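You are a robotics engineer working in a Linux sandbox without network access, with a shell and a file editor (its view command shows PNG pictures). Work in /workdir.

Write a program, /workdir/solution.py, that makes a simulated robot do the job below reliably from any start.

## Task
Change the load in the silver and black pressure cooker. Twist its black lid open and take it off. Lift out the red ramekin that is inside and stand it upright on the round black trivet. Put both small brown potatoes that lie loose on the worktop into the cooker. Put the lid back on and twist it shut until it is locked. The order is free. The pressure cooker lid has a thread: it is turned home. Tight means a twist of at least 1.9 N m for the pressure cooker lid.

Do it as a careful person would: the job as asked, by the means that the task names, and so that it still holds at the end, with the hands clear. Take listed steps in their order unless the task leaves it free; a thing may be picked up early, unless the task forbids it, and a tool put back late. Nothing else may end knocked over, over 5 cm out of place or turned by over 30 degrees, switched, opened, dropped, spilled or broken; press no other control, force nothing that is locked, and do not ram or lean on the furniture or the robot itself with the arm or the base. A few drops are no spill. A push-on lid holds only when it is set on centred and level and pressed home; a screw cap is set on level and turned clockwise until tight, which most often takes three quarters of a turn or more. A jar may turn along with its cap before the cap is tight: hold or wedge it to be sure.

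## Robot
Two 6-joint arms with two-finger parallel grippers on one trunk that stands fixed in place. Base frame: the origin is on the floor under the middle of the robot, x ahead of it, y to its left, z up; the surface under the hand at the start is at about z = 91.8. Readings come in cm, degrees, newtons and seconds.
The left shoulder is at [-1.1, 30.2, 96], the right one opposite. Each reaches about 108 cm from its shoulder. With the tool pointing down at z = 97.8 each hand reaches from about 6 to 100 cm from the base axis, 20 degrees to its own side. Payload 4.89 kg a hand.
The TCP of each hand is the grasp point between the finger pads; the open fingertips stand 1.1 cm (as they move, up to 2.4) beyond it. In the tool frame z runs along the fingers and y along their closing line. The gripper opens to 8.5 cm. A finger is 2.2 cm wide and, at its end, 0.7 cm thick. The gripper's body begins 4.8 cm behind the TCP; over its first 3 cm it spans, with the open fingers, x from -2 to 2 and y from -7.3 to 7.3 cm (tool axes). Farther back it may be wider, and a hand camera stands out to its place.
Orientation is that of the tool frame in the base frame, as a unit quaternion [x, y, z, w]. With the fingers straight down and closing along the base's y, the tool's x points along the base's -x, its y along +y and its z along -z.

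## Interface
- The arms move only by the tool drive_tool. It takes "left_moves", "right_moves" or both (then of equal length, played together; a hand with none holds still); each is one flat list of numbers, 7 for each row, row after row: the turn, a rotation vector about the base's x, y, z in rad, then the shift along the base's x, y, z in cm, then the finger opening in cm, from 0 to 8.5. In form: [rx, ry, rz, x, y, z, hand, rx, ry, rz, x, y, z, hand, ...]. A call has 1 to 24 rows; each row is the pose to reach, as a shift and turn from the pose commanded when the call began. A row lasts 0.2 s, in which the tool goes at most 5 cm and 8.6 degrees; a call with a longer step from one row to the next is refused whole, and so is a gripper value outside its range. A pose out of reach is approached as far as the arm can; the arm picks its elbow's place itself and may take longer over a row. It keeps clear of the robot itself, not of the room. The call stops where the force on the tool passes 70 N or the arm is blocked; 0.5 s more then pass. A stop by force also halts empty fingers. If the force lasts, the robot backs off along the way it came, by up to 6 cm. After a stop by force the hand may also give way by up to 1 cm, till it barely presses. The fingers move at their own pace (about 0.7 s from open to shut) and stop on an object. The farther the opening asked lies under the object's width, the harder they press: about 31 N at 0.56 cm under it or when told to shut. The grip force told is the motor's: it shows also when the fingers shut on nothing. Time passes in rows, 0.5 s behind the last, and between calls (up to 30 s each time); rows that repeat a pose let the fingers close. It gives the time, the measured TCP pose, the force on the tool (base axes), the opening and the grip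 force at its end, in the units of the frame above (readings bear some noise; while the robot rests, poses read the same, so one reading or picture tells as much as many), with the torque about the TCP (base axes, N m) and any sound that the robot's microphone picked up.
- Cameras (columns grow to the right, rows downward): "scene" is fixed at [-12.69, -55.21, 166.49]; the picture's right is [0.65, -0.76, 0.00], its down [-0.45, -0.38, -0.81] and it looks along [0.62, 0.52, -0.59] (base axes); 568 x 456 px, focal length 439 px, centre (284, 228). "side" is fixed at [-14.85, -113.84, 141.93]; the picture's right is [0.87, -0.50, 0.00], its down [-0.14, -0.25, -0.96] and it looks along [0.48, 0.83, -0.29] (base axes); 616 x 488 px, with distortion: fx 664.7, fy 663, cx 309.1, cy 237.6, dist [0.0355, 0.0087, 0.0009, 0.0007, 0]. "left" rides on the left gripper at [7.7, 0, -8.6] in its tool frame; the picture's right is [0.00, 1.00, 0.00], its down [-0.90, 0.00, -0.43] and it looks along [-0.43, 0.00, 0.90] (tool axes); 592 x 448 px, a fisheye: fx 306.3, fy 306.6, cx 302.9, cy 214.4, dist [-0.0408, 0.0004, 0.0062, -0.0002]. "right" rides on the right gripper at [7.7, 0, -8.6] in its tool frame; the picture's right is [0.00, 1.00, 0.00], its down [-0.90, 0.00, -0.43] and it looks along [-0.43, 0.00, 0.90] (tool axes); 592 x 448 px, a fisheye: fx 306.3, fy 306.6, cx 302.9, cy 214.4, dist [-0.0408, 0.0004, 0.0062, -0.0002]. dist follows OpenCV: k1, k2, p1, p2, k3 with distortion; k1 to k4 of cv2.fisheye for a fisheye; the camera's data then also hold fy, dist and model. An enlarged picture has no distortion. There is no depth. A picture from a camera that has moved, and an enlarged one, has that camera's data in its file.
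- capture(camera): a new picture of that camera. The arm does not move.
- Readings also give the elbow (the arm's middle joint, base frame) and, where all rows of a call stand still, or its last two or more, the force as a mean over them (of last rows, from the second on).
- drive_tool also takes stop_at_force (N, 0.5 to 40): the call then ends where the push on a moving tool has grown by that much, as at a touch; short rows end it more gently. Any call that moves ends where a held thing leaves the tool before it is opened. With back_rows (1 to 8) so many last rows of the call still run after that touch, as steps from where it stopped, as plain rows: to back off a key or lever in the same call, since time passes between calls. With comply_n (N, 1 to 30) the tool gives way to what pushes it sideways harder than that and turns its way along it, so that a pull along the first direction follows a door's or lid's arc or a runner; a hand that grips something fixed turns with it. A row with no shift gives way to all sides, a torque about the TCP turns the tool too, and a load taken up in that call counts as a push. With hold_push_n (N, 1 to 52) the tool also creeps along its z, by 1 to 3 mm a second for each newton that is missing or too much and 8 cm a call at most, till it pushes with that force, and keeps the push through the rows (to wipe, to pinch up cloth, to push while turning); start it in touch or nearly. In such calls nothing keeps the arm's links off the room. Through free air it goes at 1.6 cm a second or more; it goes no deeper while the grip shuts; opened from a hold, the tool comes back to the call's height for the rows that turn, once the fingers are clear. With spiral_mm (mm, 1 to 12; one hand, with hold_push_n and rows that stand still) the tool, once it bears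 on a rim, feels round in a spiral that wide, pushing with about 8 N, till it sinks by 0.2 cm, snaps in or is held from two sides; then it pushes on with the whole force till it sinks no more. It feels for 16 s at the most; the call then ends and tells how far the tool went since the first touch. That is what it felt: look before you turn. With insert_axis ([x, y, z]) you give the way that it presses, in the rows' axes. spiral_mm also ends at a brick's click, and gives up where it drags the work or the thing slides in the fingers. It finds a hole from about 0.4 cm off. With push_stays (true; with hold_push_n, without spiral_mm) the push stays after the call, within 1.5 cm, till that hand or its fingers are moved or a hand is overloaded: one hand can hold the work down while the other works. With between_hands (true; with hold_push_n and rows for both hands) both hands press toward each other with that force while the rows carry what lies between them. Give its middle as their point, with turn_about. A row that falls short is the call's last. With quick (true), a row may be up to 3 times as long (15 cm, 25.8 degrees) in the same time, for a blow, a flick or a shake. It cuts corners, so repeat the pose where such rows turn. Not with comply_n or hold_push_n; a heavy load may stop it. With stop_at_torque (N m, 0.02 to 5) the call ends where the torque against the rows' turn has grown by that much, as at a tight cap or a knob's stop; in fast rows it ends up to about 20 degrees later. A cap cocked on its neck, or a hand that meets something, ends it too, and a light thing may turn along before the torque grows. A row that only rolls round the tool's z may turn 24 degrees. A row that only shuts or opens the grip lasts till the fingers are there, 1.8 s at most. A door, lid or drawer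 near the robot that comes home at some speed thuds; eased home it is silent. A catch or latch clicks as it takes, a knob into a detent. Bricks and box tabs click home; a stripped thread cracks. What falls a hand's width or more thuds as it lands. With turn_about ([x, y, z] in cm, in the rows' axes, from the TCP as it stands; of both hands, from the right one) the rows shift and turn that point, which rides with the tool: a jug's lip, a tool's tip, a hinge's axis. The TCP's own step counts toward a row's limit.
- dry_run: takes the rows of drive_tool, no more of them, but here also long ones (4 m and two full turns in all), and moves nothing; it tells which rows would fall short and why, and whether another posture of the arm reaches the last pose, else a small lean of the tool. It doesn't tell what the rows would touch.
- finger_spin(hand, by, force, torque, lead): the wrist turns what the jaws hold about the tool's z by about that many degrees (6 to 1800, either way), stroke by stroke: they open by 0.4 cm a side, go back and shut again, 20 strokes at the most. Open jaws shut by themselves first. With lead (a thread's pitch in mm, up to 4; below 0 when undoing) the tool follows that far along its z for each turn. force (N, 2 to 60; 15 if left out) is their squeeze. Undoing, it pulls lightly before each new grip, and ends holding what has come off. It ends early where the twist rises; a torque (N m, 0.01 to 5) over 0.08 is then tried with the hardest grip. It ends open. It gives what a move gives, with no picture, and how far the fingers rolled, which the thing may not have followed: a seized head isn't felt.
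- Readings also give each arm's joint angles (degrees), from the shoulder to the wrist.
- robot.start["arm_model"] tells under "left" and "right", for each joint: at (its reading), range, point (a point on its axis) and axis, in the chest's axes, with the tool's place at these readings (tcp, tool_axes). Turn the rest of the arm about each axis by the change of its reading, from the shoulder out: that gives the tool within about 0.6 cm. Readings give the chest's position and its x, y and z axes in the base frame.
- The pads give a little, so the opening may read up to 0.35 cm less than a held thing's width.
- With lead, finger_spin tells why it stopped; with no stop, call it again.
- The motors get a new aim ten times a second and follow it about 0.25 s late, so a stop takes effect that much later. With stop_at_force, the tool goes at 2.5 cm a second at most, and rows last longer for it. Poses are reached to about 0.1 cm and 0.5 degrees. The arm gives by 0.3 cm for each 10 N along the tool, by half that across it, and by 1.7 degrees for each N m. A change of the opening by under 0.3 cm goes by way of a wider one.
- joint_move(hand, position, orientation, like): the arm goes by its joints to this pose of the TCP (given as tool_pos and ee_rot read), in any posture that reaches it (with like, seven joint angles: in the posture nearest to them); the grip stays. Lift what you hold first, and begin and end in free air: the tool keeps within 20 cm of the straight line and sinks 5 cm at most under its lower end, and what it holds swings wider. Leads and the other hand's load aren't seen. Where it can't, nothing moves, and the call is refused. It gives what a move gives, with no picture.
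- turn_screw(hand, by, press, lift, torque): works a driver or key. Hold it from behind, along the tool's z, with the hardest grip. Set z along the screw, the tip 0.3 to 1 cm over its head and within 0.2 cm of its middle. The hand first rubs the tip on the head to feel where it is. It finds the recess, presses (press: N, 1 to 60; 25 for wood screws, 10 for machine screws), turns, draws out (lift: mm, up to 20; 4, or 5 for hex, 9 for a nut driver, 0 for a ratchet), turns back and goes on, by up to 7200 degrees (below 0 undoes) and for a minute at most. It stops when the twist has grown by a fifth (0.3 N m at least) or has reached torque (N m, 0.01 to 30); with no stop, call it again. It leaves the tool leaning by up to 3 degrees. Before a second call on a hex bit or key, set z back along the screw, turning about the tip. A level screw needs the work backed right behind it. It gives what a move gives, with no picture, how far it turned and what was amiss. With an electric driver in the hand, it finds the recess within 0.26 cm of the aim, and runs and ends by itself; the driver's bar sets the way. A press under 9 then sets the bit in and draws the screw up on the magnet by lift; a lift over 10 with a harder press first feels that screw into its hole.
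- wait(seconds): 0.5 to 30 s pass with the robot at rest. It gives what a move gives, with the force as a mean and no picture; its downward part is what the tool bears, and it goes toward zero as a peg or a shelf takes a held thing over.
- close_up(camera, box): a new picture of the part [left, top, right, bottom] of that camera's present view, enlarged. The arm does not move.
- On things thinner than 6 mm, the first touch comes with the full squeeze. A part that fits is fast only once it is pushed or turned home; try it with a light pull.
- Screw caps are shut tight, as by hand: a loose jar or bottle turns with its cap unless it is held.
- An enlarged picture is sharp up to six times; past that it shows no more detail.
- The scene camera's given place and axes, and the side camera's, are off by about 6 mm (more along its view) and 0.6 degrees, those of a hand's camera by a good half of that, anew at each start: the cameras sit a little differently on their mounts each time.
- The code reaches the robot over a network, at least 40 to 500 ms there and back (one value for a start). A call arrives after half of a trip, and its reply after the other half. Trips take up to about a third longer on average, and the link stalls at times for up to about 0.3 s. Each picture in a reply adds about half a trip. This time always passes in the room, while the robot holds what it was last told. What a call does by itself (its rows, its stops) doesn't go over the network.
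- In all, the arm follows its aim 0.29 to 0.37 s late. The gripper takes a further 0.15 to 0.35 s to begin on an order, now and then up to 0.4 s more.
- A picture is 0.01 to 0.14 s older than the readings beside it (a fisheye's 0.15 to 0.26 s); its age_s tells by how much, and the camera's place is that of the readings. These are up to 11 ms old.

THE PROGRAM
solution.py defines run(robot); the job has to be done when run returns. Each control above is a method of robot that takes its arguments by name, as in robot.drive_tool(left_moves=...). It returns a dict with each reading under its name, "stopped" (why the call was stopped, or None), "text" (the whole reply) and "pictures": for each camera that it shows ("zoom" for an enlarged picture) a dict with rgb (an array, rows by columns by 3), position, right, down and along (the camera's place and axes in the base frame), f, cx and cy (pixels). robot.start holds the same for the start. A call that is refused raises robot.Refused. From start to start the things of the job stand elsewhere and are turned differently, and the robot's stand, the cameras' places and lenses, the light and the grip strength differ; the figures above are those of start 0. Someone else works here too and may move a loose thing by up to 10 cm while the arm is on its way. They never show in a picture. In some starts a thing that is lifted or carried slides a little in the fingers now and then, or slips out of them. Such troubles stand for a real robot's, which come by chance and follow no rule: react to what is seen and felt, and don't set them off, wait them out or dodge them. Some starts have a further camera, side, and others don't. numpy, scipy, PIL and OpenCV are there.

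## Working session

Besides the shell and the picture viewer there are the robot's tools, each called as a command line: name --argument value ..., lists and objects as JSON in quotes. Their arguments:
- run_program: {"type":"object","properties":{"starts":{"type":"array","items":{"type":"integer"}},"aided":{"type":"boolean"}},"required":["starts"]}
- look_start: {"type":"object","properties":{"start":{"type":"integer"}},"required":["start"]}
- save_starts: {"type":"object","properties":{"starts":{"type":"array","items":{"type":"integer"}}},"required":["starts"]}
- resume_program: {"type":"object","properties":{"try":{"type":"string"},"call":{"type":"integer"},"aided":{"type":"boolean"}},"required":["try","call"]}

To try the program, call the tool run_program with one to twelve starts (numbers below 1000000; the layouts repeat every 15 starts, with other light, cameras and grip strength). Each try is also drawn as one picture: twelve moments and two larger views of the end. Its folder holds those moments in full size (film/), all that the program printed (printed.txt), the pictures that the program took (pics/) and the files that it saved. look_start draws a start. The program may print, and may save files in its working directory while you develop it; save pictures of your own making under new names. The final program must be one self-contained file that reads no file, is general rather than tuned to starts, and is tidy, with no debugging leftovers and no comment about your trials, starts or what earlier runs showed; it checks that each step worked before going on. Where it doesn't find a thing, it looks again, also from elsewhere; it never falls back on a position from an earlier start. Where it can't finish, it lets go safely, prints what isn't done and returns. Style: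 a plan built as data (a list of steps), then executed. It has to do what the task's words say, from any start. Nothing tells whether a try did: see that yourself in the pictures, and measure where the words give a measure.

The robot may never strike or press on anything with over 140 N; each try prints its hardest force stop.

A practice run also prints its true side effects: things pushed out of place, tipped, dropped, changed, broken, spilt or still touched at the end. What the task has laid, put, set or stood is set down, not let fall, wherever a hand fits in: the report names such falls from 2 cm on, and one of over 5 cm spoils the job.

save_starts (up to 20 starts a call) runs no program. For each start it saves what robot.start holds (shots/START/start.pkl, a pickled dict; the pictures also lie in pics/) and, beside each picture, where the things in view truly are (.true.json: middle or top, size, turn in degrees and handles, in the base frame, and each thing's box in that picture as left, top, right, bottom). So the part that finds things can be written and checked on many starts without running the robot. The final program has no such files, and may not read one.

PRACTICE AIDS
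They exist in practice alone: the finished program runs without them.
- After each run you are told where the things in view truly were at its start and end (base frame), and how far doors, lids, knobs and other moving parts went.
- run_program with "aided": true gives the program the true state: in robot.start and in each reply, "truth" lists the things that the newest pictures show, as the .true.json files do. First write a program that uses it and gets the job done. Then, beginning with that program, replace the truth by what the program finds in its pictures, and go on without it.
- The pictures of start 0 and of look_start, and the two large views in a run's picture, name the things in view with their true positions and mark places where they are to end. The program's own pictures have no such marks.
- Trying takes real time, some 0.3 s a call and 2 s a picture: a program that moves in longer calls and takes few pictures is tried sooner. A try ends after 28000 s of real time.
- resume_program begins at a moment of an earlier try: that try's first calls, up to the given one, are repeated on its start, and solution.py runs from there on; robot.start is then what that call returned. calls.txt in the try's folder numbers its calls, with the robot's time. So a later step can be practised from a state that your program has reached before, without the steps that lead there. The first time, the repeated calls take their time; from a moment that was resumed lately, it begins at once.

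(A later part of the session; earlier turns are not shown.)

```bash
cd /workdir && ls && wc -l main.py
```

```text
dev
main.py
mk
pics
py
runs
shots
solution.py
start0
982 main.py
```

```bash
cd /workdir && sed -n 1,420p main.py
```

```text
"""Change the load in a pressure cooker: ramekin out, two potatoes in, lid locked.

The job is the list PLAN at the end of this file. Every step looks afresh at what it
handles, so a step that goes wrong is simply begun again.
Lengths are in cm, angles in degrees, forces in N and twists in N m.
"""
from collections import namedtuple
from itertools import chain, product

import cv2
import numpy as np
from scipy import ndimage
from scipy.spatial.transform import Rotation

# Sizes of the things. Heights count from whatever a thing stands on.
ROUGH_WORKTOP = 91.8
COOKER_RADIUS, COOKER_HEIGHT, COOKER_FLOOR = 11.5, 16.5, 3.0
LID_EDGE, LID_BAR, LID_WEIGHT = 1.5, 6.0, 6.3
LID_TOUCH, LID_GRIP = 6.35, 6.85        # TCP with the fingertips on the lid; gripping its bar
RAMEKIN_HEIGHT, RAMEKIN_WALL = 4.6, 4.25
TRIVET_HEIGHT = 1.8
POTATO_MIDDLE = 2.2

TIGHT_TWIST = 2.45                      # comfortably over the 1.9 that is asked
THREAD_TURN = 37
WIDE_OPEN = 8.5
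SAFE_HEIGHT = 34                        # of an empty hand over the worktop
LOOKOUTS = [(38, 30), (44, 0), (38, 56), (56, 36)]      # for the left hand; the first is home
ATTEMPTS = 4

# A round edge: its radius and whether the picture gets lighter (+1) or darker (-1) outward,
# first for the edge that is measured and then for the bolder one that it is spotted by.
Outline = namedtuple("Outline", "name radius sign bold_radius bold_sign")
LID = Outline("lid", 11.32, +1, 11.32, +1)
RIM = Outline("open cooker", 10.8, -1, 9.6, +1)
TRIVET = Outline("trivet", 9.0, +1, 9.0, +1)
RAMEKIN = Outline("ramekin", 4.3, -1, 4.3, -1)

Potato = namedtuple("Potato", "centre skin")
Hold = namedtuple("Hold", "name width pos rot carry_z")
Step = namedtuple("Step", "name act check args")

X, Y, UP = np.eye(3)
LEVEL = Rotation.identity()
DOWN = Rotation.from_quat([0, 1, 0, 0])


class Trouble(Exception):
    """Something did not go as it should."""


def require(condition, complaint):
    if not condition:
        raise Trouble(complaint)


# ---------------------------------------------------------------- geometry

def at(xy, z):
    return np.array([xy[0], xy[1], z], float)


def gap(a, b):
    return float(np.hypot(a[0] - b[0], a[1] - b[1]))


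def heading(yaw):
    yaw = np.radians(yaw)
    return np.stack([np.cos(yaw), np.sin(yaw), 0 * yaw], -1)


def bearing(vector):
    return float(np.degrees(np.arctan2(vector[1], vector[0])))


def nearest(angle, to, period=360):
    return to + (angle - to + period / 2) % period - period / 2


def turn(axis, angle):
    return Rotation.from_rotvec(axis * np.radians(angle))


def pose(yaw, pitch=0, roll=0):
    """Fingers down; the hand camera is on the side opposite to heading(yaw)."""
    return turn(UP, yaw) * DOWN * turn(Y, pitch) * turn(X, roll)


def yaw_of(rot, near):
    quat = (rot * DOWN.inv()).as_quat()
    return nearest(2 * np.degrees(np.arctan2(quat[2], quat[3])), near)


# ---------------------------------------------------------------- seeing

class View:
    """A picture from a hand camera, read out at points of the room."""

    def __init__(self, picture, pos, rot, width, mount_error):
        self.camera, self.pos, self.rot, self.width = picture, pos, rot, width
        self.eye = np.array(picture["position"], float) + rot.apply(mount_error)
        self.axes = np.array([picture[key] for key in ("right", "down", "along")], float)
        rgb = cv2.GaussianBlur(np.float32(picture["rgb"]), (0, 0), 0.7)
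        paleness = rgb.min(-1)
        white = np.median(rgb[paleness >= np.percentile(paleness, 85)], axis=0)
        self.rgb = rgb / np.maximum(white, 1)

    def colours(self, points):
        """The colours of a grid of points, with white at 1, and which of them are in sight."""
        camera = self.camera
        x, y, z = np.moveaxis((points - self.eye) @ self.axes.T, -1, 0)
        aside = np.hypot(x, y) + 1e-9
        angle = np.arctan2(aside, z)
        if camera.get("model") == "fisheye":
            scale = angle * np.polyval([*camera["dist"][::-1], 1], angle ** 2) / aside
        else:
            scale = 1 / np.maximum(z, 1e-3)
        u = np.float32(camera["cx"] + camera["f"] * x * scale)
        v = np.float32(camera["cy"] + camera.get("fy", camera["f"]) * y * scale)
        rows, columns = self.rgb.shape[:2]
        seen = (angle < 1.0) & (u > 1) & (u < columns - 2) & (v > 1) & (v < rows - 2)
        eye = self.rot.inv().apply(self.eye - self.pos)
        ray = (points - self.eye) @ self.rot.as_matrix()
        by_fingers = eye + ray * (eye[0] - 1.5) / np.maximum(-ray[..., :1], 1e-6)
        beyond = by_fingers[..., 2] > 2.4
        between = (by_fingers[..., 2] > -3) & (abs(by_fingers[..., 1]) < 0.36 * self.width - 0.5)
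        return cv2.remap(self.rgb, u, v, cv2.INTER_LINEAR), seen & (beyond | between)

    def from_above(self, centre, half, step):
        """A level square around centre: its points, their colours and which are in sight."""
        line = np.arange(-half, half + step / 2, step)
        points = centre + line[:, None, None] * X + line[None, :, None] * Y
        return (points, *self.colours(points))

    def spot(self, outline, near, within, least):
        """Rough places at the height of near where the outline may be, the likeliest first."""
        radius = outline.bold_radius
        points, rgb, seen = self.from_above(near, within + radius + 2, radius / 30)
        shade = np.log(rgb.mean(-1) + 0.08)
        slope = np.stack([ndimage.gaussian_filter(shade, 1.5, order) for order in ((1, 0), (0, 1))])
        slope *= ndimage.minimum_filter(seen, 7) / (np.hypot(*slope) + 0.03)
        grid = np.mgrid[-34:35, -34:35]
        distance = np.hypot(*grid) + 1e-9
        ring = np.exp(-0.5 * ((distance - 30) / 1.2) ** 2)
        kernels = outline.bold_sign * grid / distance * ring / ring.sum()
        score = sum(cv2.filter2D(part, -1, kernel, borderType=cv2.BORDER_CONSTANT)
                    for part, kernel in zip(slope, kernels))
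        score *= np.linalg.norm(points - near, axis=-1) <= within
        peaks = (score == ndimage.maximum_filter(score, 15)) & (score > least)
        return list(points[peaks][np.argsort(-score[peaks])[:3]])

    def fit(self, outline, centre, tilt=LEVEL):
        """The centre of an outline close to the given one, and the share of it that shows.

        Its apparent size tells how far away it is.
        """
        flat = heading(np.arange(0.0, 360, 3))
        spokes = tilt.apply(flat)
        model = flat + UP
        trios = np.random.default_rng(0).integers(len(flat), size=(300, 3))
        for span in (0.13 * outline.radius, 0.04 * outline.radius):
            offsets, step = np.linspace(-span, span, 61, retstep=True)
            rgb, seen = self.colours(centre + spokes[:, None] * (outline.radius + offsets)[:, None])
            slope = ndimage.gaussian_filter1d(np.sqrt(rgb.mean(-1) + 0.01), 2, order=1) / step
            slope *= outline.sign * ndimage.minimum_filter1d(seen, 9)
            edge = offsets[slope.argmax(1)]
            guesses = (np.linalg.pinv(model[trios]) @ edge[trios][..., None])[..., 0]
            agree = (abs(guesses @ model.T - edge) < 0.06 + 0.1 * span) & (slope.max(1) > 0.12)
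            good = agree[agree.sum(1).argmax()]
            if good.mean() < 0.2:
                return centre, 0.0
            dx, dy, growth = np.linalg.lstsq(model[good], edge[good], rcond=None)[0]
            sight = centre + tilt.apply([dx, dy, 0]) - self.eye
            centre = self.eye + sight * outline.radius / (outline.radius + growth)
        return centre, good.mean()

    def find(self, outline, near, within, share=0.55):
        """The centre of the outline at about the height of near, or None."""
        fits = [self.fit(outline, guess) for guess in self.spot(outline, near, within, 0.15)]
        for centre, shown in sorted(fits, key=lambda fit: -fit[1]):
            if shown >= share and abs(centre[2] - near[2]) < 2.5:
                if outline is not LID or self.bar_yaw(centre) is not None:
                    return centre
        return None

    def bar_yaw(self, lid):
        """Which way the bar on the lid runs, or None where no black lid with a bar is."""
        rgb, seen = self.colours(lid + 10.3 * heading(np.arange(0.0, 360, 5))[None])
        if not seen.any() or np.median(rgb[seen]) > 0.45:
            return None
        yaws = np.arange(180.0)
        along = heading(yaws)[:, None, None] * np.linspace(-6.5, 6.5, 27)[:, None, None]
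        across = heading(yaws + 90)[:, None, None] * np.linspace(-1.6, 1.6, 41)[:, None]
        points = lid + (LID_BAR - LID_EDGE) * UP + along + across
        rgb, seen = self.colours(points.reshape(len(yaws), -1, 3))
        shade = np.log(rgb.mean(-1) + 0.03).reshape(points.shape[:3])
        seen = seen.reshape(shade.shape).all(-1, keepdims=True)
        lines = (np.tanh(np.diff(shade) / 0.05) * seen).sum(1) / np.maximum(seen.sum(1), 8)
        score = ndimage.gaussian_filter1d((lines ** 2).mean(1), 1, mode="wrap")
        return yaws[score.argmax()] if score.max() > 3 * np.median(score) else None

    def potatoes(self, near, within, ground=0.4):
        """Small round brown things on a colourless ground that is at least so light."""
        step = 0.2
        points, rgb, seen = self.from_above(near, within + 5, step)
        red, green, blue = np.moveaxis(np.log(cv2.GaussianBlur(rgb, (0, 0), 1) + 0.01), -1, 0)
        warmth = red - blue
        hue = (green - blue) / np.maximum(warmth, 0.01)
        brown = seen & (warmth > 0.3) & (hue > 0.25) & (hue < 0.54)
        plain = seen & (warmth < 0.25) & (rgb.mean(-1) >= ground)
        distance = np.hypot(*np.mgrid[-23:24, -23:24]) * step
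        core, ring = distance < 2, abs(distance - 4) < 0.6
        score = (cv2.filter2D(np.float32(brown), -1, core / core.sum())
                 * cv2.filter2D(np.float32(plain), -1, ring / ring.sum()))
        score = ndimage.gaussian_filter(score, 2)
        score *= np.linalg.norm(points - near, axis=-1) <= within
        peaks = (score == ndimage.maximum_filter(score, 19)) & (score > 0.55)
        found, browns = [], points[brown]
        for centre in points[peaks]:
            for _ in range(3):
                skin = browns[np.linalg.norm(browns - centre, axis=1) < 3.2]
                centre = skin.mean(0)
            if all(gap(centre, other.centre) > 3 for other in found):
                found.append(Potato(centre, skin))
        return sorted(found, key=lambda potato: gap(potato.centre, near))

    def red_things(self, near, within):
        """Rough places of red patches that are large enough for the ramekin's side."""
        points, rgb, seen = self.from_above(near, within, 0.4)
        red, green, blue = np.moveaxis(rgb, -1, 0)
        labels, count = ndimage.label(seen & (red > 1.6 * green + 0.05) & (green < 1.25 * blue))
        patches = [points[labels == label] for label in range(1, count + 1)]
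        places = [patch.mean(0) for patch in patches if len(patch) > 50]
        return sorted(places, key=lambda place: gap(place, near))[:3]

    def bare_worktop(self, near, half):
        """Points of the worktop, and how far each is from any thing or from the edge."""
        step = 0.4
        points, rgb, seen = self.from_above(near, half, step)
        edges = ndimage.gaussian_gradient_magnitude(np.log(rgb.mean(-1) + 0.02), 1) / step
        tint = np.ptp(np.log(rgb + 0.02), axis=-1)
        bare = seen & (edges < 0.08) & (tint < 0.22) & (rgb.mean(-1) > 0.5)
        return points, ndimage.distance_transform_edt(np.pad(bare, 1))[1:-1, 1:-1] * step

    def clutter_beside(self, potato):
        """Points around a potato that the fingers must miss: a cord, a plate, a second potato."""
        step = 0.25
        points, rgb, seen = self.from_above(potato.centre - UP, 8, step)
        shade = np.log(rgb.mean(-1) + 0.02)
        distance = np.linalg.norm(points - potato.centre + UP, axis=-1)
        warm = rgb[..., 0] > 1.3 * rgb[..., 2] + 0.03
        dark = (rgb.mean(-1) < 0.28) | (ndimage.black_tophat(shade, 7) > 0.45)
        edges = ndimage.gaussian_gradient_magnitude(shade, 1) / step > 0.25
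        edges &= ~ndimage.binary_dilation(dark, iterations=4)
        return points[seen & ((dark & ~warm & (distance > 2.5)) | ((warm | edges) & (distance > 4.2)))]


# ---------------------------------------------------------------- moving

class Arm:
    """One arm with its gripper and its camera."""

    def __init__(self, robot, readings, name):
        self.robot, self.readings, self.name = robot, readings, name
        self.side = 1 if name == "left" else -1
        self.base = np.add(readings["chest position"], readings["arm_model"][name]["point"][0])
        self.opening = WIDE_OPEN
        self.mount_error = np.zeros(3)
        self.hold = None

    def read(self, key):
        return np.array(self.readings[f"{self.name}_{key}"], float)

    @property
    def pos(self):
        return self.read("tool_pos")

    @property
    def rot(self):
        return Rotation.from_quat(self.read("ee_rot"))

    @property
    def yaw(self):
        joints = self.read("joint angles")
        return yaw_of(self.rot, self.side * (joints[6] - joints[0]))

    @property
    def width(self):
        return float(self.read("grip_width"))

    @property
    def twist(self):
        return self.read("ft_torque")[2]

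    def reaches(self, pos, rot):
        """Whether upper arm and forearm together are long enough for this pose."""
        along = rot.apply(UP)
        wrist = pos - 24.2 * along - self.base
        swing = np.degrees(np.arcsin(min(1, 13.4 / np.hypot(*wrist[:2]))))
        outward = heading(bearing(wrist) + self.side * swing)
        link = np.cross(along, np.cross(UP, outward))
        wrist = wrist - 10 * link / np.linalg.norm(link)
        return np.hypot(wrist @ outward, wrist[2]) < 80.8

    def works_at(self, place):
        return place[0] > self.base[0] + 20 and 28 < gap(place, self.base) < 88

    def leaned(self, pos, rot, about=None):
        """The pose, leaned outward about a point just as far as the arm's reach requires."""
        about = pos if about is None else about
        for angle in range(0, 41):
            lean = turn(heading(bearing(pos - self.base) - 90), angle)
            leaned = about + lean.apply(pos - about), lean * rot
            if self.reaches(*leaned):
                break
        return leaned

    def drive(self, rows, **options):
        """Play rows of (turn, shift); gives the reason of a stop, if there was one."""
        moves = [float(x) for spin, shift in rows for x in (*spin.as_rotvec(), *shift, self.opening)]
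        reply = self.robot.drive_tool(**{f"{self.name}_moves": moves}, **options)
        self.readings[f"{self.name}_mean force"] = reply[f"{self.name}_wrist_force"]
        self.readings.update(reply)
        return reply["stopped"] or ""

    def rest(self, rows=2, **options):
        """Stand still; gives the mean force on the tool."""
        self.drive([(LEVEL, 0 * UP)] * rows, **options)
        return self.read("mean force")

    def glide(self, pos, rot, speed, **options):
        """Ease along a straight line, turning the wrist the way that its range allows."""
        start, start_rot, start_yaw = self.pos, self.rot, self.yaw
        yaw = yaw_of(rot, start_yaw)
        if abs(yaw - start_yaw) > 10:
            yaw = nearest(yaw, -20 * self.side)
        start_tilt = (start_rot * pose(start_yaw).inv()).as_rotvec()
        tilt = (rot * pose(yaw).inv()).as_rotvec() - start_tilt
        angle = np.hypot(yaw - start_yaw, np.degrees(np.linalg.norm(tilt)))
        count = int(np.ceil(1.5 * max(np.linalg.norm(pos - start) / speed, angle / 7.5))) + 1
        time = np.minimum(np.arange(1, count + 3) / count, 1)
        path = [(Rotation.from_rotvec(start_tilt + tilt * part)
                 * pose(start_yaw + (yaw - start_yaw) * part), start + (pos - start) * part)
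                for part in time ** 2 * (3 - 2 * time)]
        stop = ""
        while path and not stop:
            piece, path = path[:24], path[24:]
            stop = self.drive([(r * start_rot.inv(), p - start) for r, p in piece], **options)
            start_rot, start = piece[-1]
        return stop

    def move(self, pos, rot=None, speed=4.5, guard=None):
        """Go to a pose. With a guard, a push that hard ends the move early, which gives True."""
        rot = self.rot if rot is None else rot
        options = {"stop_at_force": guard} if guard else {}
        for _ in range(3):
            stop = self.glide(pos, rot, speed, **options)
            if "left the tool" not in stop:
                break
            self.rest(5)
            self.check_hold()
        self.check_hold()
        if guard and "as was asked" in stop:
            return True
        require(not stop, f"the {self.name} arm was stopped ({stop})")
        require(np.linalg.norm(self.pos - pos) < 1.5, f"the {self.name} arm fell short")
        return False

    def travel(self, pos, rot, height):
        """Go to a pose by way of a height at which nothing is in the way."""
        if gap(self.pos, pos) > 1 or (rot * self.rot.inv()).magnitude() > 0.1:
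            if self.pos[2] < height - 2.5:
                self.move(*self.leaned(at(self.pos, height), self.rot))
            if pos[2] < height - 2.5:
                self.move(*self.leaned(at(pos, height), rot))
        if np.linalg.norm(self.pos - pos) > 0.3 or (rot * self.rot.inv()).magnitude() > 0.02:
            self.move(*self.leaned(pos, rot))

    def feel(self, pos, rot=None, guard=5, speed=1.0):
        """Go gently toward a pose; True where it is stopped twice at the same place."""
        rot = self.rot if rot is None else rot
        last = None
        for _ in range(8):
            if not self.move(pos, rot, speed, guard):
                return False
            if last is not None and np.linalg.norm(self.pos - last) < 0.25:
                break
            last = self.pos
        return True

    def approach(self, pos, rot=None):
        if self.feel(pos, rot) and np.linalg.norm(self.pos - pos) > 0.6:
            raise Trouble(f"something is in the way of the {self.name} hand")

    def touch_down(self, depth, guard=3):
        require(self.feel(self.pos - depth * UP, guard=guard, speed=0.4),
                f"the {self.name} hand felt nothing beneath it")

    def jaws(self, opening):
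        self.opening = float(np.clip(opening, 0, WIDE_OPEN))
        self.rest()

    def grip(self, name, least, most, carry_z):
        self.jaws(0)
        self.hold = Hold(name, self.width, self.pos, self.rot, carry_z)
        if not least < self.width < most:
            self.release()
            raise Trouble(f"the fingers missed the {name}")

    def check_hold(self):
        if self.hold and self.width < 0.35 * self.hold.width:
            name, self.hold = self.hold.name, None
            raise Trouble(f"the {name} slipped out of the fingers")

    def release(self, by=2.0):
        self.hold = None
        self.jaws(self.width + by)

    def relax(self):
        """Give way until the hand neither pushes nor twists."""
```

```bash
cd /workdir && sed -n 420,900p main.py
```

```text
        """Give way until the hand neither pushes nor twists."""
        for _ in range(3):
            force = self.read("mean force")
            if np.linalg.norm(force) < 4 and abs(self.twist) < 0.3:
                break
            self.drive([(turn(UP, 1.7 * self.twist * part), force * [0.015, 0.015, 0.03] * part)
                        for part in (0.5, 1, 1, 1, 1)])

    def screw(self, angle, rows, push, limit):
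        """Turn about the vertical while pressing down; True where the twist grew by limit."""
        stop = self.drive([(turn(UP, angle * (row + 1) / rows), 0 * UP) for row in range(rows)],
                          hold_push_n=push, push_stays=True, stop_at_torque=float(limit))
        return "torque grew" in stop

    def look(self):
        picture = self.robot.capture(camera=self.name)["pictures"][self.name]
        return View(picture, self.pos, self.rot, self.width, self.mount_error)


# ---------------------------------------------------------------- the job

class Job:
    """What is known about the things, and the steps that handle them."""

    def __init__(self, robot):
        readings = dict(robot.start)
        self.arms = [Arm(robot, readings, name) for name in ("left", "right")]
        self.worktop = ROUGH_WORKTOP
        self.worktop_felt = False
        self.cooker = self.lid = self.ramekin = self.trivet = None      # where last seen
        self.lid_arm = self.lid_place = self.lid_in_hand = self.seat_yaw = None
        self.lid_locked = True

    @property
    def rim_z(self):
        return self.worktop + COOKER_HEIGHT

    @property
    def floor_z(self):
        return self.worktop + COOKER_FLOOR

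    @property
    def safe_z(self):
        return self.worktop + SAFE_HEIGHT

    # ---- getting about and looking

    def arm_for(self, place):
        return min(self.arms, key=lambda arm: gap(place, arm.base))

    def go_to_lookout(self, arm, lookout):
        place = at(np.multiply(lookout, [1, arm.side]), self.safe_z + 3)
        arm.travel(place, pose(0, -22), self.safe_z)

    def use(self, arm):
        """Send the other arm home, out of this one's way."""
        for other in self.arms:
            if other is not arm:
                self.go_to_lookout(other, LOOKOUTS[0])

    def look_freely(self, arm):
        if not arm.hold and arm.opening < WIDE_OPEN:
            arm.jaws(WIDE_OPEN)
        return arm.look()

    def survey(self, side):
        """Views of the worktop from one lookout after another, beginning on that side."""
        stops = sorted(product(self.arms, LOOKOUTS), key=lambda stop: gap(
            np.multiply(stop[1], [1, stop[0].side]), np.multiply(LOOKOUTS[0], [1, side])))
        for arm, lookout in stops:
            self.use(arm)
            self.go_to_lookout(arm, lookout)
            yield self.look_freely(arm)

    def look_down(self, arm, target, yaw=None, z=None):
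        """A view of the target from nearly straight above."""
        z = self.safe_z if z is None else z
        rot = pose(bearing(target - arm.base) if yaw is None else yaw)
        height = z - target[2]
        pos = target + rot.apply([0.18 * height - 6.0, 0, -height])
        self.use(arm)
        arm.travel(*arm.leaned(pos, rot, target), self.safe_z if gap(arm.pos, pos) > 15 else z)
        return self.look_freely(arm)

    def sightings(self, outline, heights, side):
        """Rough places of an outline, from as many lookouts as it takes."""
        for view in self.survey(side):
            for z in heights:
                ahead = at(view.pos + 15 * X, z)
                if outline is RAMEKIN:
                    yield from view.red_things(ahead, 40)
                else:
                    yield from view.spot(outline, ahead, 45, 0.42)[:2]

    def locate(self, outline, heights, last, arm=None, yaw=None, side=0):
        """Measure an outline from above: where it was last seen, else wherever it shows up."""
        for guess in chain([] if last is None else [last], self.sightings(outline, heights, side)):
            for _ in range(3):
                hand = arm or self.arm_for(guess)
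                if not hand.works_at(guess):
                    break
                view = self.look_down(hand, guess, yaw)
                centres = (view.find(outline, at(guess, z), 18, 0.4 if hand.hold else 0.55)
                           for z in heights)
                centre = next((centre for centre in centres if centre is not None), None)
                if centre is not None and gap(centre, guess) < 3:
                    return centre, view
                if centre is None:
                    rough = [p for z in heights for p in view.spot(outline, at(guess, z), 18, 0.3)]
                    if not rough or gap(rough[0], guess) < 3:
                        break
                    centre = rough[0]
                guess = centre
        raise Trouble(f"the {outline.name} was not found")

    def locate_lid(self, arm, yaw=None):
        heights = [self.rim_z + LID_EDGE] + ([] if self.lid_locked else [self.worktop + LID_EDGE])
        self.lid, view = self.locate(LID, heights, self.lid, arm, yaw)
        if self.lid_locked:
            self.cooker = at(self.lid, self.rim_z)
        return view

    def locate_rim(self, arm, yaw=None):
        self.cooker, view = self.locate(RIM, [self.rim_z], self.cooker, arm, yaw)
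        return view

    def locate_trivet(self, arm=None, yaw=None):
        heights = [self.worktop + TRIVET_HEIGHT - 0.4]
        self.trivet, view = self.locate(TRIVET, heights, self.trivet, arm, yaw, side=1)
        return view

    def potatoes_inside(self, view):
        return view.potatoes(at(self.cooker, self.floor_z + POTATO_MIDDLE), 7.5, ground=0)

    def ramekin_inside(self, view):
        return view.find(RAMEKIN, at(self.cooker, self.floor_z + RAMEKIN_HEIGHT), 6)

    def find_cooker(self):
        """Find the cooker, and learn from two views of its lid how each camera sits askew."""
        for arm in self.arms:
            arm.mount_error = np.zeros(3)
            equations, measured = [], []
            for yaw in (20 * arm.side, -100 * arm.side):
                view = self.locate_lid(arm, yaw)
                equations.append(np.c_[X, Y, -view.rot.as_matrix()])
                measured.append(self.lid - (self.rim_z + LID_EDGE + 0.1) * UP)
            solution = np.linalg.lstsq(np.vstack(equations), np.hstack(measured), rcond=None)[0]
            arm.mount_error = solution[2:]

    def check_cameras(self):
        require(all(np.hypot(*arm.mount_error[:2]) < 1.4 for arm in self.arms),
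                "two views of the cooker disagree")

    # ---- the lid

    def find_room(self):
        """Choose a bare piece of worktop for the lid."""
        for view in self.survey(1):
            points, room = view.bare_worktop(at(view.pos + 15 * X, self.worktop), 60)
            way = np.linalg.norm(points - self.cooker, axis=-1)
            merit = np.where(room > COOKER_RADIUS + 1, np.minimum(room, 15) - 0.05 * way, -np.inf)
            place = points[np.unravel_index(merit.argmax(), merit.shape)]
            arm = next((arm for arm in self.arms if arm.hold), self.arm_for(place))
            if np.isfinite(merit.max()) and arm.works_at(place) and arm.works_at(self.cooker):
                self.lid_arm, self.lid_place = arm, place
                return
        raise Trouble("there is no room for the lid on the worktop")

    def measure_lid_in_hand(self):
        """Where the held lid is, in the tool's axes; gives how far it has slid since last time."""
        arm = self.lid_arm
        view = arm.look()
        fits = [view.fit(LID, arm.pos + arm.rot.apply(self.lid_in_hand + slide * UP),
                         arm.rot * DOWN.inv()) for slide in (0, 1.2)]
        centre, shown = max(fits, key=lambda fit: fit[1])
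        require(shown > 0.22, "the lid cannot be made out in the hand")
        before, self.lid_in_hand = self.lid_in_hand, arm.rot.inv().apply(centre - arm.pos)
        return np.linalg.norm(self.lid_in_hand - before)

    def grip_lid(self):
        """Pinch the middle of the lid's bar, with the fingertips just over the lid."""
        arm = self.lid_arm
        usual = -55 if self.seat_yaw is None else self.seat_yaw
        for _ in range(3):
            view = self.locate_lid(arm, usual)
            rot = pose(nearest(view.bar_yaw(self.lid), usual, 180))
            arm.opening = 4.5
            arm.move(*arm.leaned(self.lid + 10 * UP, rot), speed=3)
            still_there = arm.look().find(LID, self.lid, 3, 0.35)
            if still_there is not None and gap(still_there, self.lid) < 0.7:
                break
        else:
            raise Trouble("the lid does not stay where it was seen")
        arm.approach(at(still_there, self.lid[2] + 6.2), rot)
        arm.touch_down(5)
        foot = arm.pos[2] - LID_TOUCH
        arm.move(at(still_there, foot + LID_GRIP), rot)
        arm.grip("lid", 1.1, 2.2, self.rim_z + LID_GRIP + 3.5)
        if not self.worktop_felt:
            rise = foot - 0.1 - self.rim_z
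            self.worktop, self.worktop_felt = self.worktop + rise, True
            for hand in self.arms:
                hand.mount_error = hand.mount_error - rise * UP
            self.seat_yaw = arm.yaw + THREAD_TURN
        self.lid_in_hand = (LID_GRIP - LID_EDGE) * UP
        self.measure_lid_in_hand()

    def lid_comes_up(self):
        """Try the gripped lid with a light pull. If the thread holds it, let it be."""
        arm = self.lid_arm
        start = arm.pos
        for rise in (0.35, 0.35, 0.35, 0.5):
            arm.drive([(LEVEL, rise * UP)] * 2)
            if arm.rest(4)[2] < -LID_WEIGHT - 6:
                arm.move(start)
                arm.relax()
                return False
        return True

    def lift_lid(self):
        """Raise the free lid a little; if it hangs badly, have it set back and gripped anew."""
        arm = self.lid_arm
        arm.hold = arm.hold._replace(rot=pose(arm.yaw))
        arm.move(*arm.leaned(arm.hold.pos + 3 * UP, arm.hold.rot), speed=0.6)
        require(arm.rest(4)[2] > -LID_WEIGHT - 4, "the lid is caught on something")
        require(self.measure_lid_in_hand() < 0.7, "the lid slid in the fingers")

    def carry_lid(self, place):
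        arm = self.lid_arm
        try:
            arm.travel(at(place, arm.hold.carry_z), pose(self.seat_yaw), arm.hold.carry_z)
        finally:
            self.lid = at(arm.pos, self.worktop + LID_EDGE)
        self.measure_lid_in_hand()

    def lay_lid_aside(self):
        arm = self.lid_arm
        for _ in range(3):
            self.carry_lid(self.lid_place)
            flat = at(self.lid_place, self.worktop + LID_EDGE + self.lid_in_hand[2])
            if not arm.feel(flat + UP, pose(self.seat_yaw)):
                arm.touch_down(4, guard=5)
            if arm.pos[2] < self.worktop + LID_EDGE + self.lid_in_hand[2] + 0.8:
                break
            self.measure_lid_in_hand()
            if arm.pos[2] < self.worktop + LID_EDGE + self.lid_in_hand[2] + 0.8:
                break
            self.find_room()
        else:
            raise Trouble("the lid does not come to lie flat")
        arm.release(3)

    def open_cooker(self):
        if self.lid_place is None:
            self.find_room()
        arm = self.lid_arm
        self.grip_lid()
        for angle in (64 if self.lid_locked else 0, 28, 28):
            if angle:
                # Pressing down keeps the cooker from turning along.
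                arm.rest(hold_push_n=35, push_stays=True)
                arm.screw(angle, angle // 4, push=35, limit=3.5)
                arm.relax()
            if self.lid_comes_up():
                break
        else:
            self.lid_locked = True
            arm.release(3)
            raise Trouble("the lid does not come free")
        self.lid_locked = False
        self.lift_lid()
        self.lay_lid_aside()

    def check_open(self):
        self.locate_rim(self.lid_arm)

    def seat_lid(self, centre):
        """Set the held lid level on the rim, with its middle at centre."""
        arm, rot = self.lid_arm, pose(self.seat_yaw)
        for _ in range(4):
            above = at(centre, self.rim_z + LID_EDGE + 0.7) - rot.apply(self.lid_in_hand)
            arm.move(above, rot, speed=1)
            arm.move(above, rot, speed=1)
            arm.touch_down(2.5, guard=8)
            self.measure_lid_in_hand()
            if gap(arm.pos + arm.rot.apply(self.lid_in_hand), centre) < 0.17:
                break
            arm.move(arm.pos + 0.5 * UP)
        self.lid = at(centre, self.rim_z + LID_EDGE)

    def start_thread(self):
        """Seat the lid and give it a light turn, until a pull shows that the thread has caught.

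        Only the pull tells: a lid that merely rubs on the rim resists a turn just as well.
        """
        arm = self.lid_arm
        for shift in [0 * UP, *0.35 * heading(np.arange(0.0, 360, 90))]:
            self.seat_lid(self.cooker + shift)
            arm.rest(hold_push_n=10, push_stays=True)
            arm.screw(-24, 12, push=10, limit=1.1)
            arm.relax()
            if not self.lid_comes_up():
                return True
        return False

    def tighten_lid(self):
        """Turn the lid home, pressing down hard so that the cooker does not turn along."""
        arm = self.lid_arm
        arm.rest(4, hold_push_n=50, push_stays=True)
        strained = 0
        while strained < 36 and arm.yaw > self.seat_yaw - 110:
            stiff = arm.twist > 1.6
            angle = 6 if stiff else 12
            strained += angle * stiff
            if arm.screw(-angle, 8, push=50, limit=max(TIGHT_TWIST - arm.twist, 0.1)):
                return True
            if arm.twist > TIGHT_TWIST - 0.15:
                return True
        return False

    def close_cooker(self):
        arm = self.lid_arm
        if not self.lid_locked and gap(self.lid, self.cooker) > 2 * COOKER_RADIUS:
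            self.locate_rim(arm, self.seat_yaw)
        self.grip_lid()
        if self.lid_comes_up():
            self.lid_locked = False
            self.lift_lid()
            self.carry_lid(self.cooker)
            if not self.start_thread():
                self.lay_lid_aside()
                raise Trouble("the lid's thread does not catch")
        self.lid_locked = True
        tight = self.tighten_lid()
        arm.relax()
        arm.release(2.5)
        require(tight, "the lid does not get tight")

    def check_closed(self):
        cooker = self.cooker
        self.locate_lid(self.lid_arm, self.seat_yaw)
        require(gap(self.lid, cooker) < 1 and abs(self.lid[2] - self.rim_z - LID_EDGE) < 0.8,
                "the lid does not sit squarely on the cooker")

    # ---- the ramekin

    def grip_ramekin(self, arm):
        """Pinch the ramekin's wall. Gives the way from the TCP to the middle of its foot.

        In the cooker the gripper has to keep near the middle. It therefore straddles the wall
        with wide jaws, which draw the ramekin to them, and leans to keep its camera inside.
        """
        yaw, sense = -120 * arm.side, arm.side
        top = self.ramekin_inside(self.locate_rim(arm, yaw))
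        reach = RAMEKIN_WALL
        if top is None:
            top, _ = self.locate(RAMEKIN, [self.worktop + RAMEKIN_HEIGHT + 1], self.ramekin,
                                 arm, side=arm.side)
            yaw = bearing(self.cooker - top)
        else:
            if gap(top, self.cooker) > 0.8:
                inward = bearing(self.cooker - top)
                sense = min((1, -1), key=lambda s: abs(nearest(inward + 90 * s, yaw) - yaw))
                yaw = inward + 90 * sense
            reach = min(reach, 1.35 + (self.cooker - top) @ heading(yaw - 90 * sense))
        self.ramekin = top
        outward = heading(yaw - 90 * sense)
        opening = float(np.clip(2 * (5.1 - reach), 3.5, WIDE_OPEN))
        tips = top + reach * outward - 2 * UP
        rolled, rot = pose(yaw, 15, 6 * sense * (opening > 6)), pose(yaw, 15)
        straddle = tips + 0.6 * UP - rolled.apply(1.5 * UP)
        arm.opening = opening
        arm.move(*arm.leaned(at(tips, self.rim_z + 6), pose(yaw)))
        still_there = arm.look().find(RAMEKIN, top, 2, 0.4)
        require(still_there is not None and gap(still_there, top) < 0.6, "the ramekin has moved")
        arm.approach(straddle + 4.5 * UP, rolled)
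        arm.approach(straddle, rolled)
        arm.jaws(min(opening, 5))
        arm.opening = 3
        arm.move(tips - rot.apply(2.4 * UP), rot, speed=1)
        arm.grip("ramekin", 0.25, 1.3, self.rim_z + 9)
        return at(tips - RAMEKIN_WALL * outward, top[2] - RAMEKIN_HEIGHT) - arm.pos

    def move_ramekin(self):
        self.locate_trivet()
        arm = self.arm_for(self.trivet)
        to_foot = self.grip_ramekin(arm)
        rot, top = arm.hold.rot, self.worktop + TRIVET_HEIGHT
        try:
            arm.move(arm.pos + 5 * UP, rot, speed=1.5)
            for _ in range(3):
                standing = at(self.trivet, top) - to_foot
                arm.travel(standing + 8 * UP, rot, arm.hold.carry_z)
                arm.approach(standing + 3 * UP, rot)
                trivet = arm.look().find(TRIVET, self.trivet, 3, 0.25)
                if trivet is not None:
                    break
                self.locate_trivet(arm, arm.yaw)
            else:
                raise Trouble("the trivet does not stay where it was seen")
            self.trivet = trivet
            arm.move(at(trivet, top + 3) - to_foot, rot)
            arm.touch_down(4.2)
            arm.release()
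        finally:
            self.ramekin = at(arm.pos + to_foot, top + RAMEKIN_HEIGHT)

    def check_ramekin(self):
        view = self.locate_trivet()
        upright = at(self.trivet, self.worktop + TRIVET_HEIGHT + RAMEKIN_HEIGHT)
        top = view.find(RAMEKIN, upright, 6, 0.5)
        require(top is not None and gap(top, upright) < 4 and abs(top[2] - upright[2]) < 1.5,
                "the ramekin does not stand on the trivet")

    # ---- the potatoes

    def find_potato(self):
        """A potato on the worktop, the arm that is to take it and a view from above."""
        z = self.worktop + POTATO_MIDDLE
        for wide in self.survey(-1):
            for potato in wide.potatoes(at(wide.pos + 15 * X, z), 50):
                for _ in range(3):
                    place, arm = potato.centre, self.arm_for(potato.centre)
                    if gap(place, self.cooker) < COOKER_RADIUS or not arm.works_at(place):
                        break
                    view = self.look_down(arm, place, bearing(self.cooker - place), self.rim_z + 8)
                    found = [other for other in view.potatoes(place, 14)
                             if gap(other.centre, self.cooker) > COOKER_RADIUS]
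                    if not found:
                        break
                    potato = found[0]
                    if gap(potato.centre, place) < 3:
                        return potato, arm, view
        raise Trouble("no loose potato was found")

    def plan_pinch(self, arm, potato, clutter):
        """The pose and opening that take a potato by its waist, clear of cooker and cord."""
        hull = np.array([(0, 5.6, -5.8, 2.4), (0, -5.6, -5.8, 2.4), (0, 4, -1, 1.5),
                         (0, -4, -1, 1.5), (0, 0, -11, 5), (0, 0, -16, 5), (7.7, 0, -9.5, 3.5)])
        inward = bearing(self.cooker - potato.centre)
        choices = []
        for swing, tilt in product(range(-120, 121, 8), (0, 10, 20, 30)):
            rot = turn(heading(inward - 90), tilt) * pose(inward + swing)
            flat, closing, along = rot.as_matrix().T
            low, high = np.percentile((potato.skin - potato.centre) @ closing, [0.5, 99.5])
            width = high - low
            opening = min(width + 2, WIDE_OPEN)
            tips = -1.9 * along[2] + (width / 2 + 0.7) * abs(closing[2]) + 1.1 * abs(flat[2])
            pos = at(potato.centre + closing * (low + high) / 2, self.worktop + 0.4 + tips)
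            balls = pos + rot.apply(hull[:, :3])
            by_cooker = (np.hypot(*(balls - self.cooker)[:, :2].T) - hull[:, 3]).min() - COOKER_RADIUS
            beside = np.maximum(abs((clutter - at(pos, potato.centre[2] - 1)) @ np.c_[flat, closing])
                                - [1.1, opening / 2 + 0.8], 0)
            by_clutter = np.hypot(*beside.T)
            cost = (10 * max(0.8 - by_cooker, 0) + 4 * (1.2 - by_clutter.min(initial=1.2))
                    + 0.1 * np.sum(by_clutter == 0) + width + 0.06 * tilt + 0.004 * abs(swing))
            if by_cooker > -0.3 and arm.reaches(pos + 3 * UP, rot):
                choices.append((cost, pos, rot, opening))
        require(choices, "the hand does not fit beside the potato")
        return min(choices, key=lambda choice: choice[0])[1:]

    def pick_potato(self):
        potato, arm, view = self.find_potato()
        pos, rot, arm.opening = self.plan_pinch(arm, potato, view.clutter_beside(potato))
        arm.move(*arm.leaned(at(pos, self.rim_z + 5), rot))
        arm.approach(*arm.leaned(pos + 8 * UP, rot))
        require(arm.look().potatoes(potato.centre, 1.2), "the potato has moved")
        arm.approach(pos, rot)
        empty = arm.rest(4)
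        arm.grip("potato", 3.5, 6.5, self.rim_z + 7)
        for z in (pos[2] + 2.5, pos[2] + 7, pos[2] + 13, arm.hold.carry_z):
            arm.move(*arm.leaned(at(pos, z), rot), speed=2.5)
            require(np.linalg.norm(arm.read("mean force")) < 3.5 or np.linalg.norm(arm.rest(5)) < 3,
                    "something is caught along with the potato")
        return arm

    def load_potato(self, count):
        inside = self.potatoes_inside(self.locate_rim(self.arms[1]))
        if len(inside) >= count:
            return
        arm = self.pick_potato()
```

```bash
cd /workdir && sed -n 900,990p main.py; cat dev/trace.py; cat dev/l.sh dev/s.sh mk
```

```text
        arm = self.pick_potato()
        yaw = 90 * -arm.side
        for _ in range(4):
            if inside:
                yaw = bearing(self.cooker - inside[0].centre)
            # The camera goes over the middle of the cooker and the potato to the other side.
            place, rot = self.cooker + 4 * heading(yaw), pose(yaw, -10)
            arm.travel(at(place, arm.hold.carry_z), rot, arm.hold.carry_z)
            rim = arm.look().find(RIM, self.cooker, 2, 0.25)
            if rim is not None and gap(rim, self.cooker) < 0.6:
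                break
            inside = self.potatoes_inside(self.locate_rim(arm, yaw))
        else:
            raise Trouble("the cooker does not stay where it was seen")
        arm.approach(at(place, self.rim_z - 1), rot)
        arm.feel(at(place, self.floor_z + 4.5), rot, guard=3)
        arm.touch_down(arm.pos[2] - self.floor_z - 0.5)
        require(arm.pos[2] < self.floor_z + 5.5, "the potato does not get to the cooker's floor")
        arm.release(1.3)
        arm.move(at(place, self.rim_z), rot, speed=2)

    def check_potatoes(self, count):
        arm = min(self.arms, key=lambda arm: gap(arm.pos, self.cooker))
        require(len(self.potatoes_inside(self.locate_rim(arm, arm.yaw))) >= count,
                "the potato is not in the cooker")

    # ---- ending

    def let_go(self):
        """Set whatever a hand still holds back where it was taken from, and lift the hands."""
        for arm in self.arms:
            hold = arm.hold
            if hold:
                if gap(arm.pos, hold.pos) > 2:
                    arm.travel(at(hold.pos, hold.carry_z), hold.rot, hold.carry_z)
                if arm.pos[2] < hold.pos[2] + 3.5 or not arm.feel(hold.pos + 2 * UP, hold.rot):
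                    arm.feel(hold.pos - 2 * UP, hold.rot, speed=0.4)
                arm.release()
            if arm.pos[2] < self.rim_z:
                arm.move(*arm.leaned(at(arm.pos, self.rim_z + 1), arm.rot), speed=1.2)

    def clear_hands(self):
        for arm in sorted(self.arms, key=lambda arm: abs(arm.pos[1])):
            self.go_to_lookout(arm, LOOKOUTS[0])

    def check_hands(self):
        require(all(not arm.hold and arm.pos[2] > self.safe_z for arm in self.arms),
                "the hands are not clear")


PLAN = [
    Step("find the cooker", Job.find_cooker, Job.check_cameras, ()),
    Step("twist the lid open and lay it aside", Job.open_cooker, Job.check_open, ()),
    Step("stand the ramekin on the trivet", Job.move_ramekin, Job.check_ramekin, ()),
    Step("put the first potato into the cooker", Job.load_potato, Job.check_potatoes, (1,)),
    Step("put the second potato into the cooker", Job.load_potato, Job.check_potatoes, (2,)),
    Step("put the lid on and twist it tight", Job.close_cooker, Job.check_closed, ()),
    Step("take the hands clear", Job.clear_hands, Job.check_hands, ()),
]


def run(robot):
    job = Job(robot)

    def works(name, *actions, args=()):
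        try:
            for action in actions:
                action(job, *args)
        except (Trouble, robot.Refused) as trouble:
            print(f"Trying to {name}: {trouble}.")
            return False
        return True

    for index, step in enumerate(PLAN):
        for _ in range(ATTEMPTS):
            if works(step.name, step.act, step.check, args=step.args):
                break
            works("let go", Job.let_go)
        else:
            works("withdraw", Job.let_go, Job.clear_hands)
            print("Not done: " + "; ".join(left.name for left in PLAN[index:]) + ".")
            return
    print("Done: the ramekin is on the trivet and both potatoes are in the locked cooker.")


# ======== dev tracing wrapper (not part of the final program)
import pickle, traceback, builtins, sys
_run=run
def run(robot):
    LOG=open('log.txt','w'); n=[0]
    def log(*a): builtins.print(*a,file=LOG,flush=True)
    def f(x):
        if isinstance(x,Potato): return 'P'+f(x.centre)
        if isinstance(x,Outline): return x.name
        if isinstance(x,Rotation): return 'R'+f((x*DOWN.inv()).as_euler('ZYX',degrees=True))
        if isinstance(x,np.ndarray): return '('+' '.join('%.2f'%v for v in x)+')' if x.ndim==1 and len(x)<8 else 'arr%s'%(x.shape,)
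        if isinstance(x,(list,tuple)): return '['+' '.join(map(f,x))+']'
        if isinstance(x,float): return '%.2f'%x
        if isinstance(x,Arm): return x.name
        if isinstance(x,View): return 'view'
        return str(x)
    def wrap(cls,name,pre=False):
        o=getattr(cls,name)
        def w(s,*a,**k):
            if pre: log('==',name,*map(f,a))
            r=o(s,*a,**k)
            if not pre: log('   .',name,*map(f,a),'->',f(r),f(s.lid_in_hand) if name=='measure_lid_in_hand' else '',(f([h.mount_error for h in s.arms]),s.worktop,f(s.lid_place)) if name.startswith('check') else '')
            return r
        setattr(cls,name,w); return w
    for m in('find','potatoes','bar_yaw'): wrap(View,m)
    for m in('measure_lid_in_hand','lid_comes_up','plan_pinch'): wrap(Job,m)
    for m in('grip_lid','lay_lid_aside','seat_lid','tighten_lid','let_go','grip_ramekin','pick_potato','find_room'): wrap(Job,m,True)
    PLAN[:]=[s._replace(act=wrap(Job,s.act.__name__,True) if getattr(Job,s.act.__name__) is s.act else getattr(Job,s.act.__name__),check=wrap(Job,s.check.__name__) if getattr(Job,s.check.__name__) is s.check else getattr(Job,s.check.__name__)) for s in PLAN]
    vi=View.__init__
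    def init(s,picture,pos,rot,width,err):
        vi(s,picture,pos,rot,width,err)
        p=dict(picture); p.pop('rgb'); who=[fr.name for fr in traceback.extract_stack() if hasattr(Job,fr.name) and fr.name not in('look_freely','__init__')]
        pickle.dump((dict(picture),pos,rot.as_quat(),width,err,who),open(f'v{n[0]:03d}.pkl','wb')); log('  ',n[0],'look',*who[-2:])
    View.__init__=init
    class R:
        start=robot.start; Refused=robot.Refused
        def capture(s,**k):
            n[0]+=1; r=robot.capture(**k)
            if r.get('truth'): log('     truth',*[(t['name'][-6:],t['centre'],t['yaw'],t['tilt']) for t in r['truth'] if 'centre' in t and t['name'] in('pressure cooker','pressure cooker lid','ramekin','potato','trivet')])
            return r
        def drive_tool(s,**k):
            l=robot.drive_tool(**k); n[0]+=1; h='left' if 'left_moves' in k else 'right'
            x=[v for v in l['text'].split('\n') if not any(w in v[:32] for w in('truth','joint','clock','tool_pos','ee_rot','wrist_f','ft_t','grip_w','finger_f','elbow','chest','mean force','still pressing','stops so far'))]
            x=' '.join(x).replace('the force on the tool changed by as much as was asked','TOUCH').replace(h+' hand: ','').replace('stopped in ','')[:110]
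            log(n[0],l['clock'],h[0],*l[h+'_tool_pos'],'R',*(Rotation.from_quat(l[h+'_ee_rot'])*DOWN.inv()).as_euler('ZYX',degrees=True).round().astype(int),'F',*l.get(h+'_mean force',l[h+'_wrist_force']),'T',l[h+'_ft_torque'][2],'w',l[h+'_grip_width'],round(l[h+'_finger_force']),x)
            return l
    def p(*a): log('!!',*a); builtins.print(n[0],*a)
    globals()['print']=p
    try: _run(R())
    except Exception: log(traceback.format_exc()); raise
#!/bin/bash
# l.sh run from to
awk -v a=$2 -v b=$3 '{if($1+0>0)n=$1; if(n>=a&&n<=b)print}' /workdir/runs/$1/log.txt | sed -e 's/; the commanded.*//; s/ ([a-z]* hand)://' | cut -c1-${4:-150}
#!/bin/bash
# s.sh runprefix : troubles, slides, sounds
for d in /workdir/runs/$1_*; do echo "## $(basename $d) $(grep -c seat_lid\ \( $d/log.txt) seats; grip $(grep -m1 -E ' w 1\.[4-6]' $d/log.txt | sed 's/.* w [0-9.]* //')"; grep -E "^!! [^D]|heard|left the tool|Traceback|out of reach|measure_lid_in_hand -> (0\.[5-9]|[1-9])" $d/log.txt | cut -c1-170; done
#!/bin/bash
cd /workdir; cat main.py dev/trace.py > solution.py; python -c "import ast;ast.parse(open('solution.py').read())"
```

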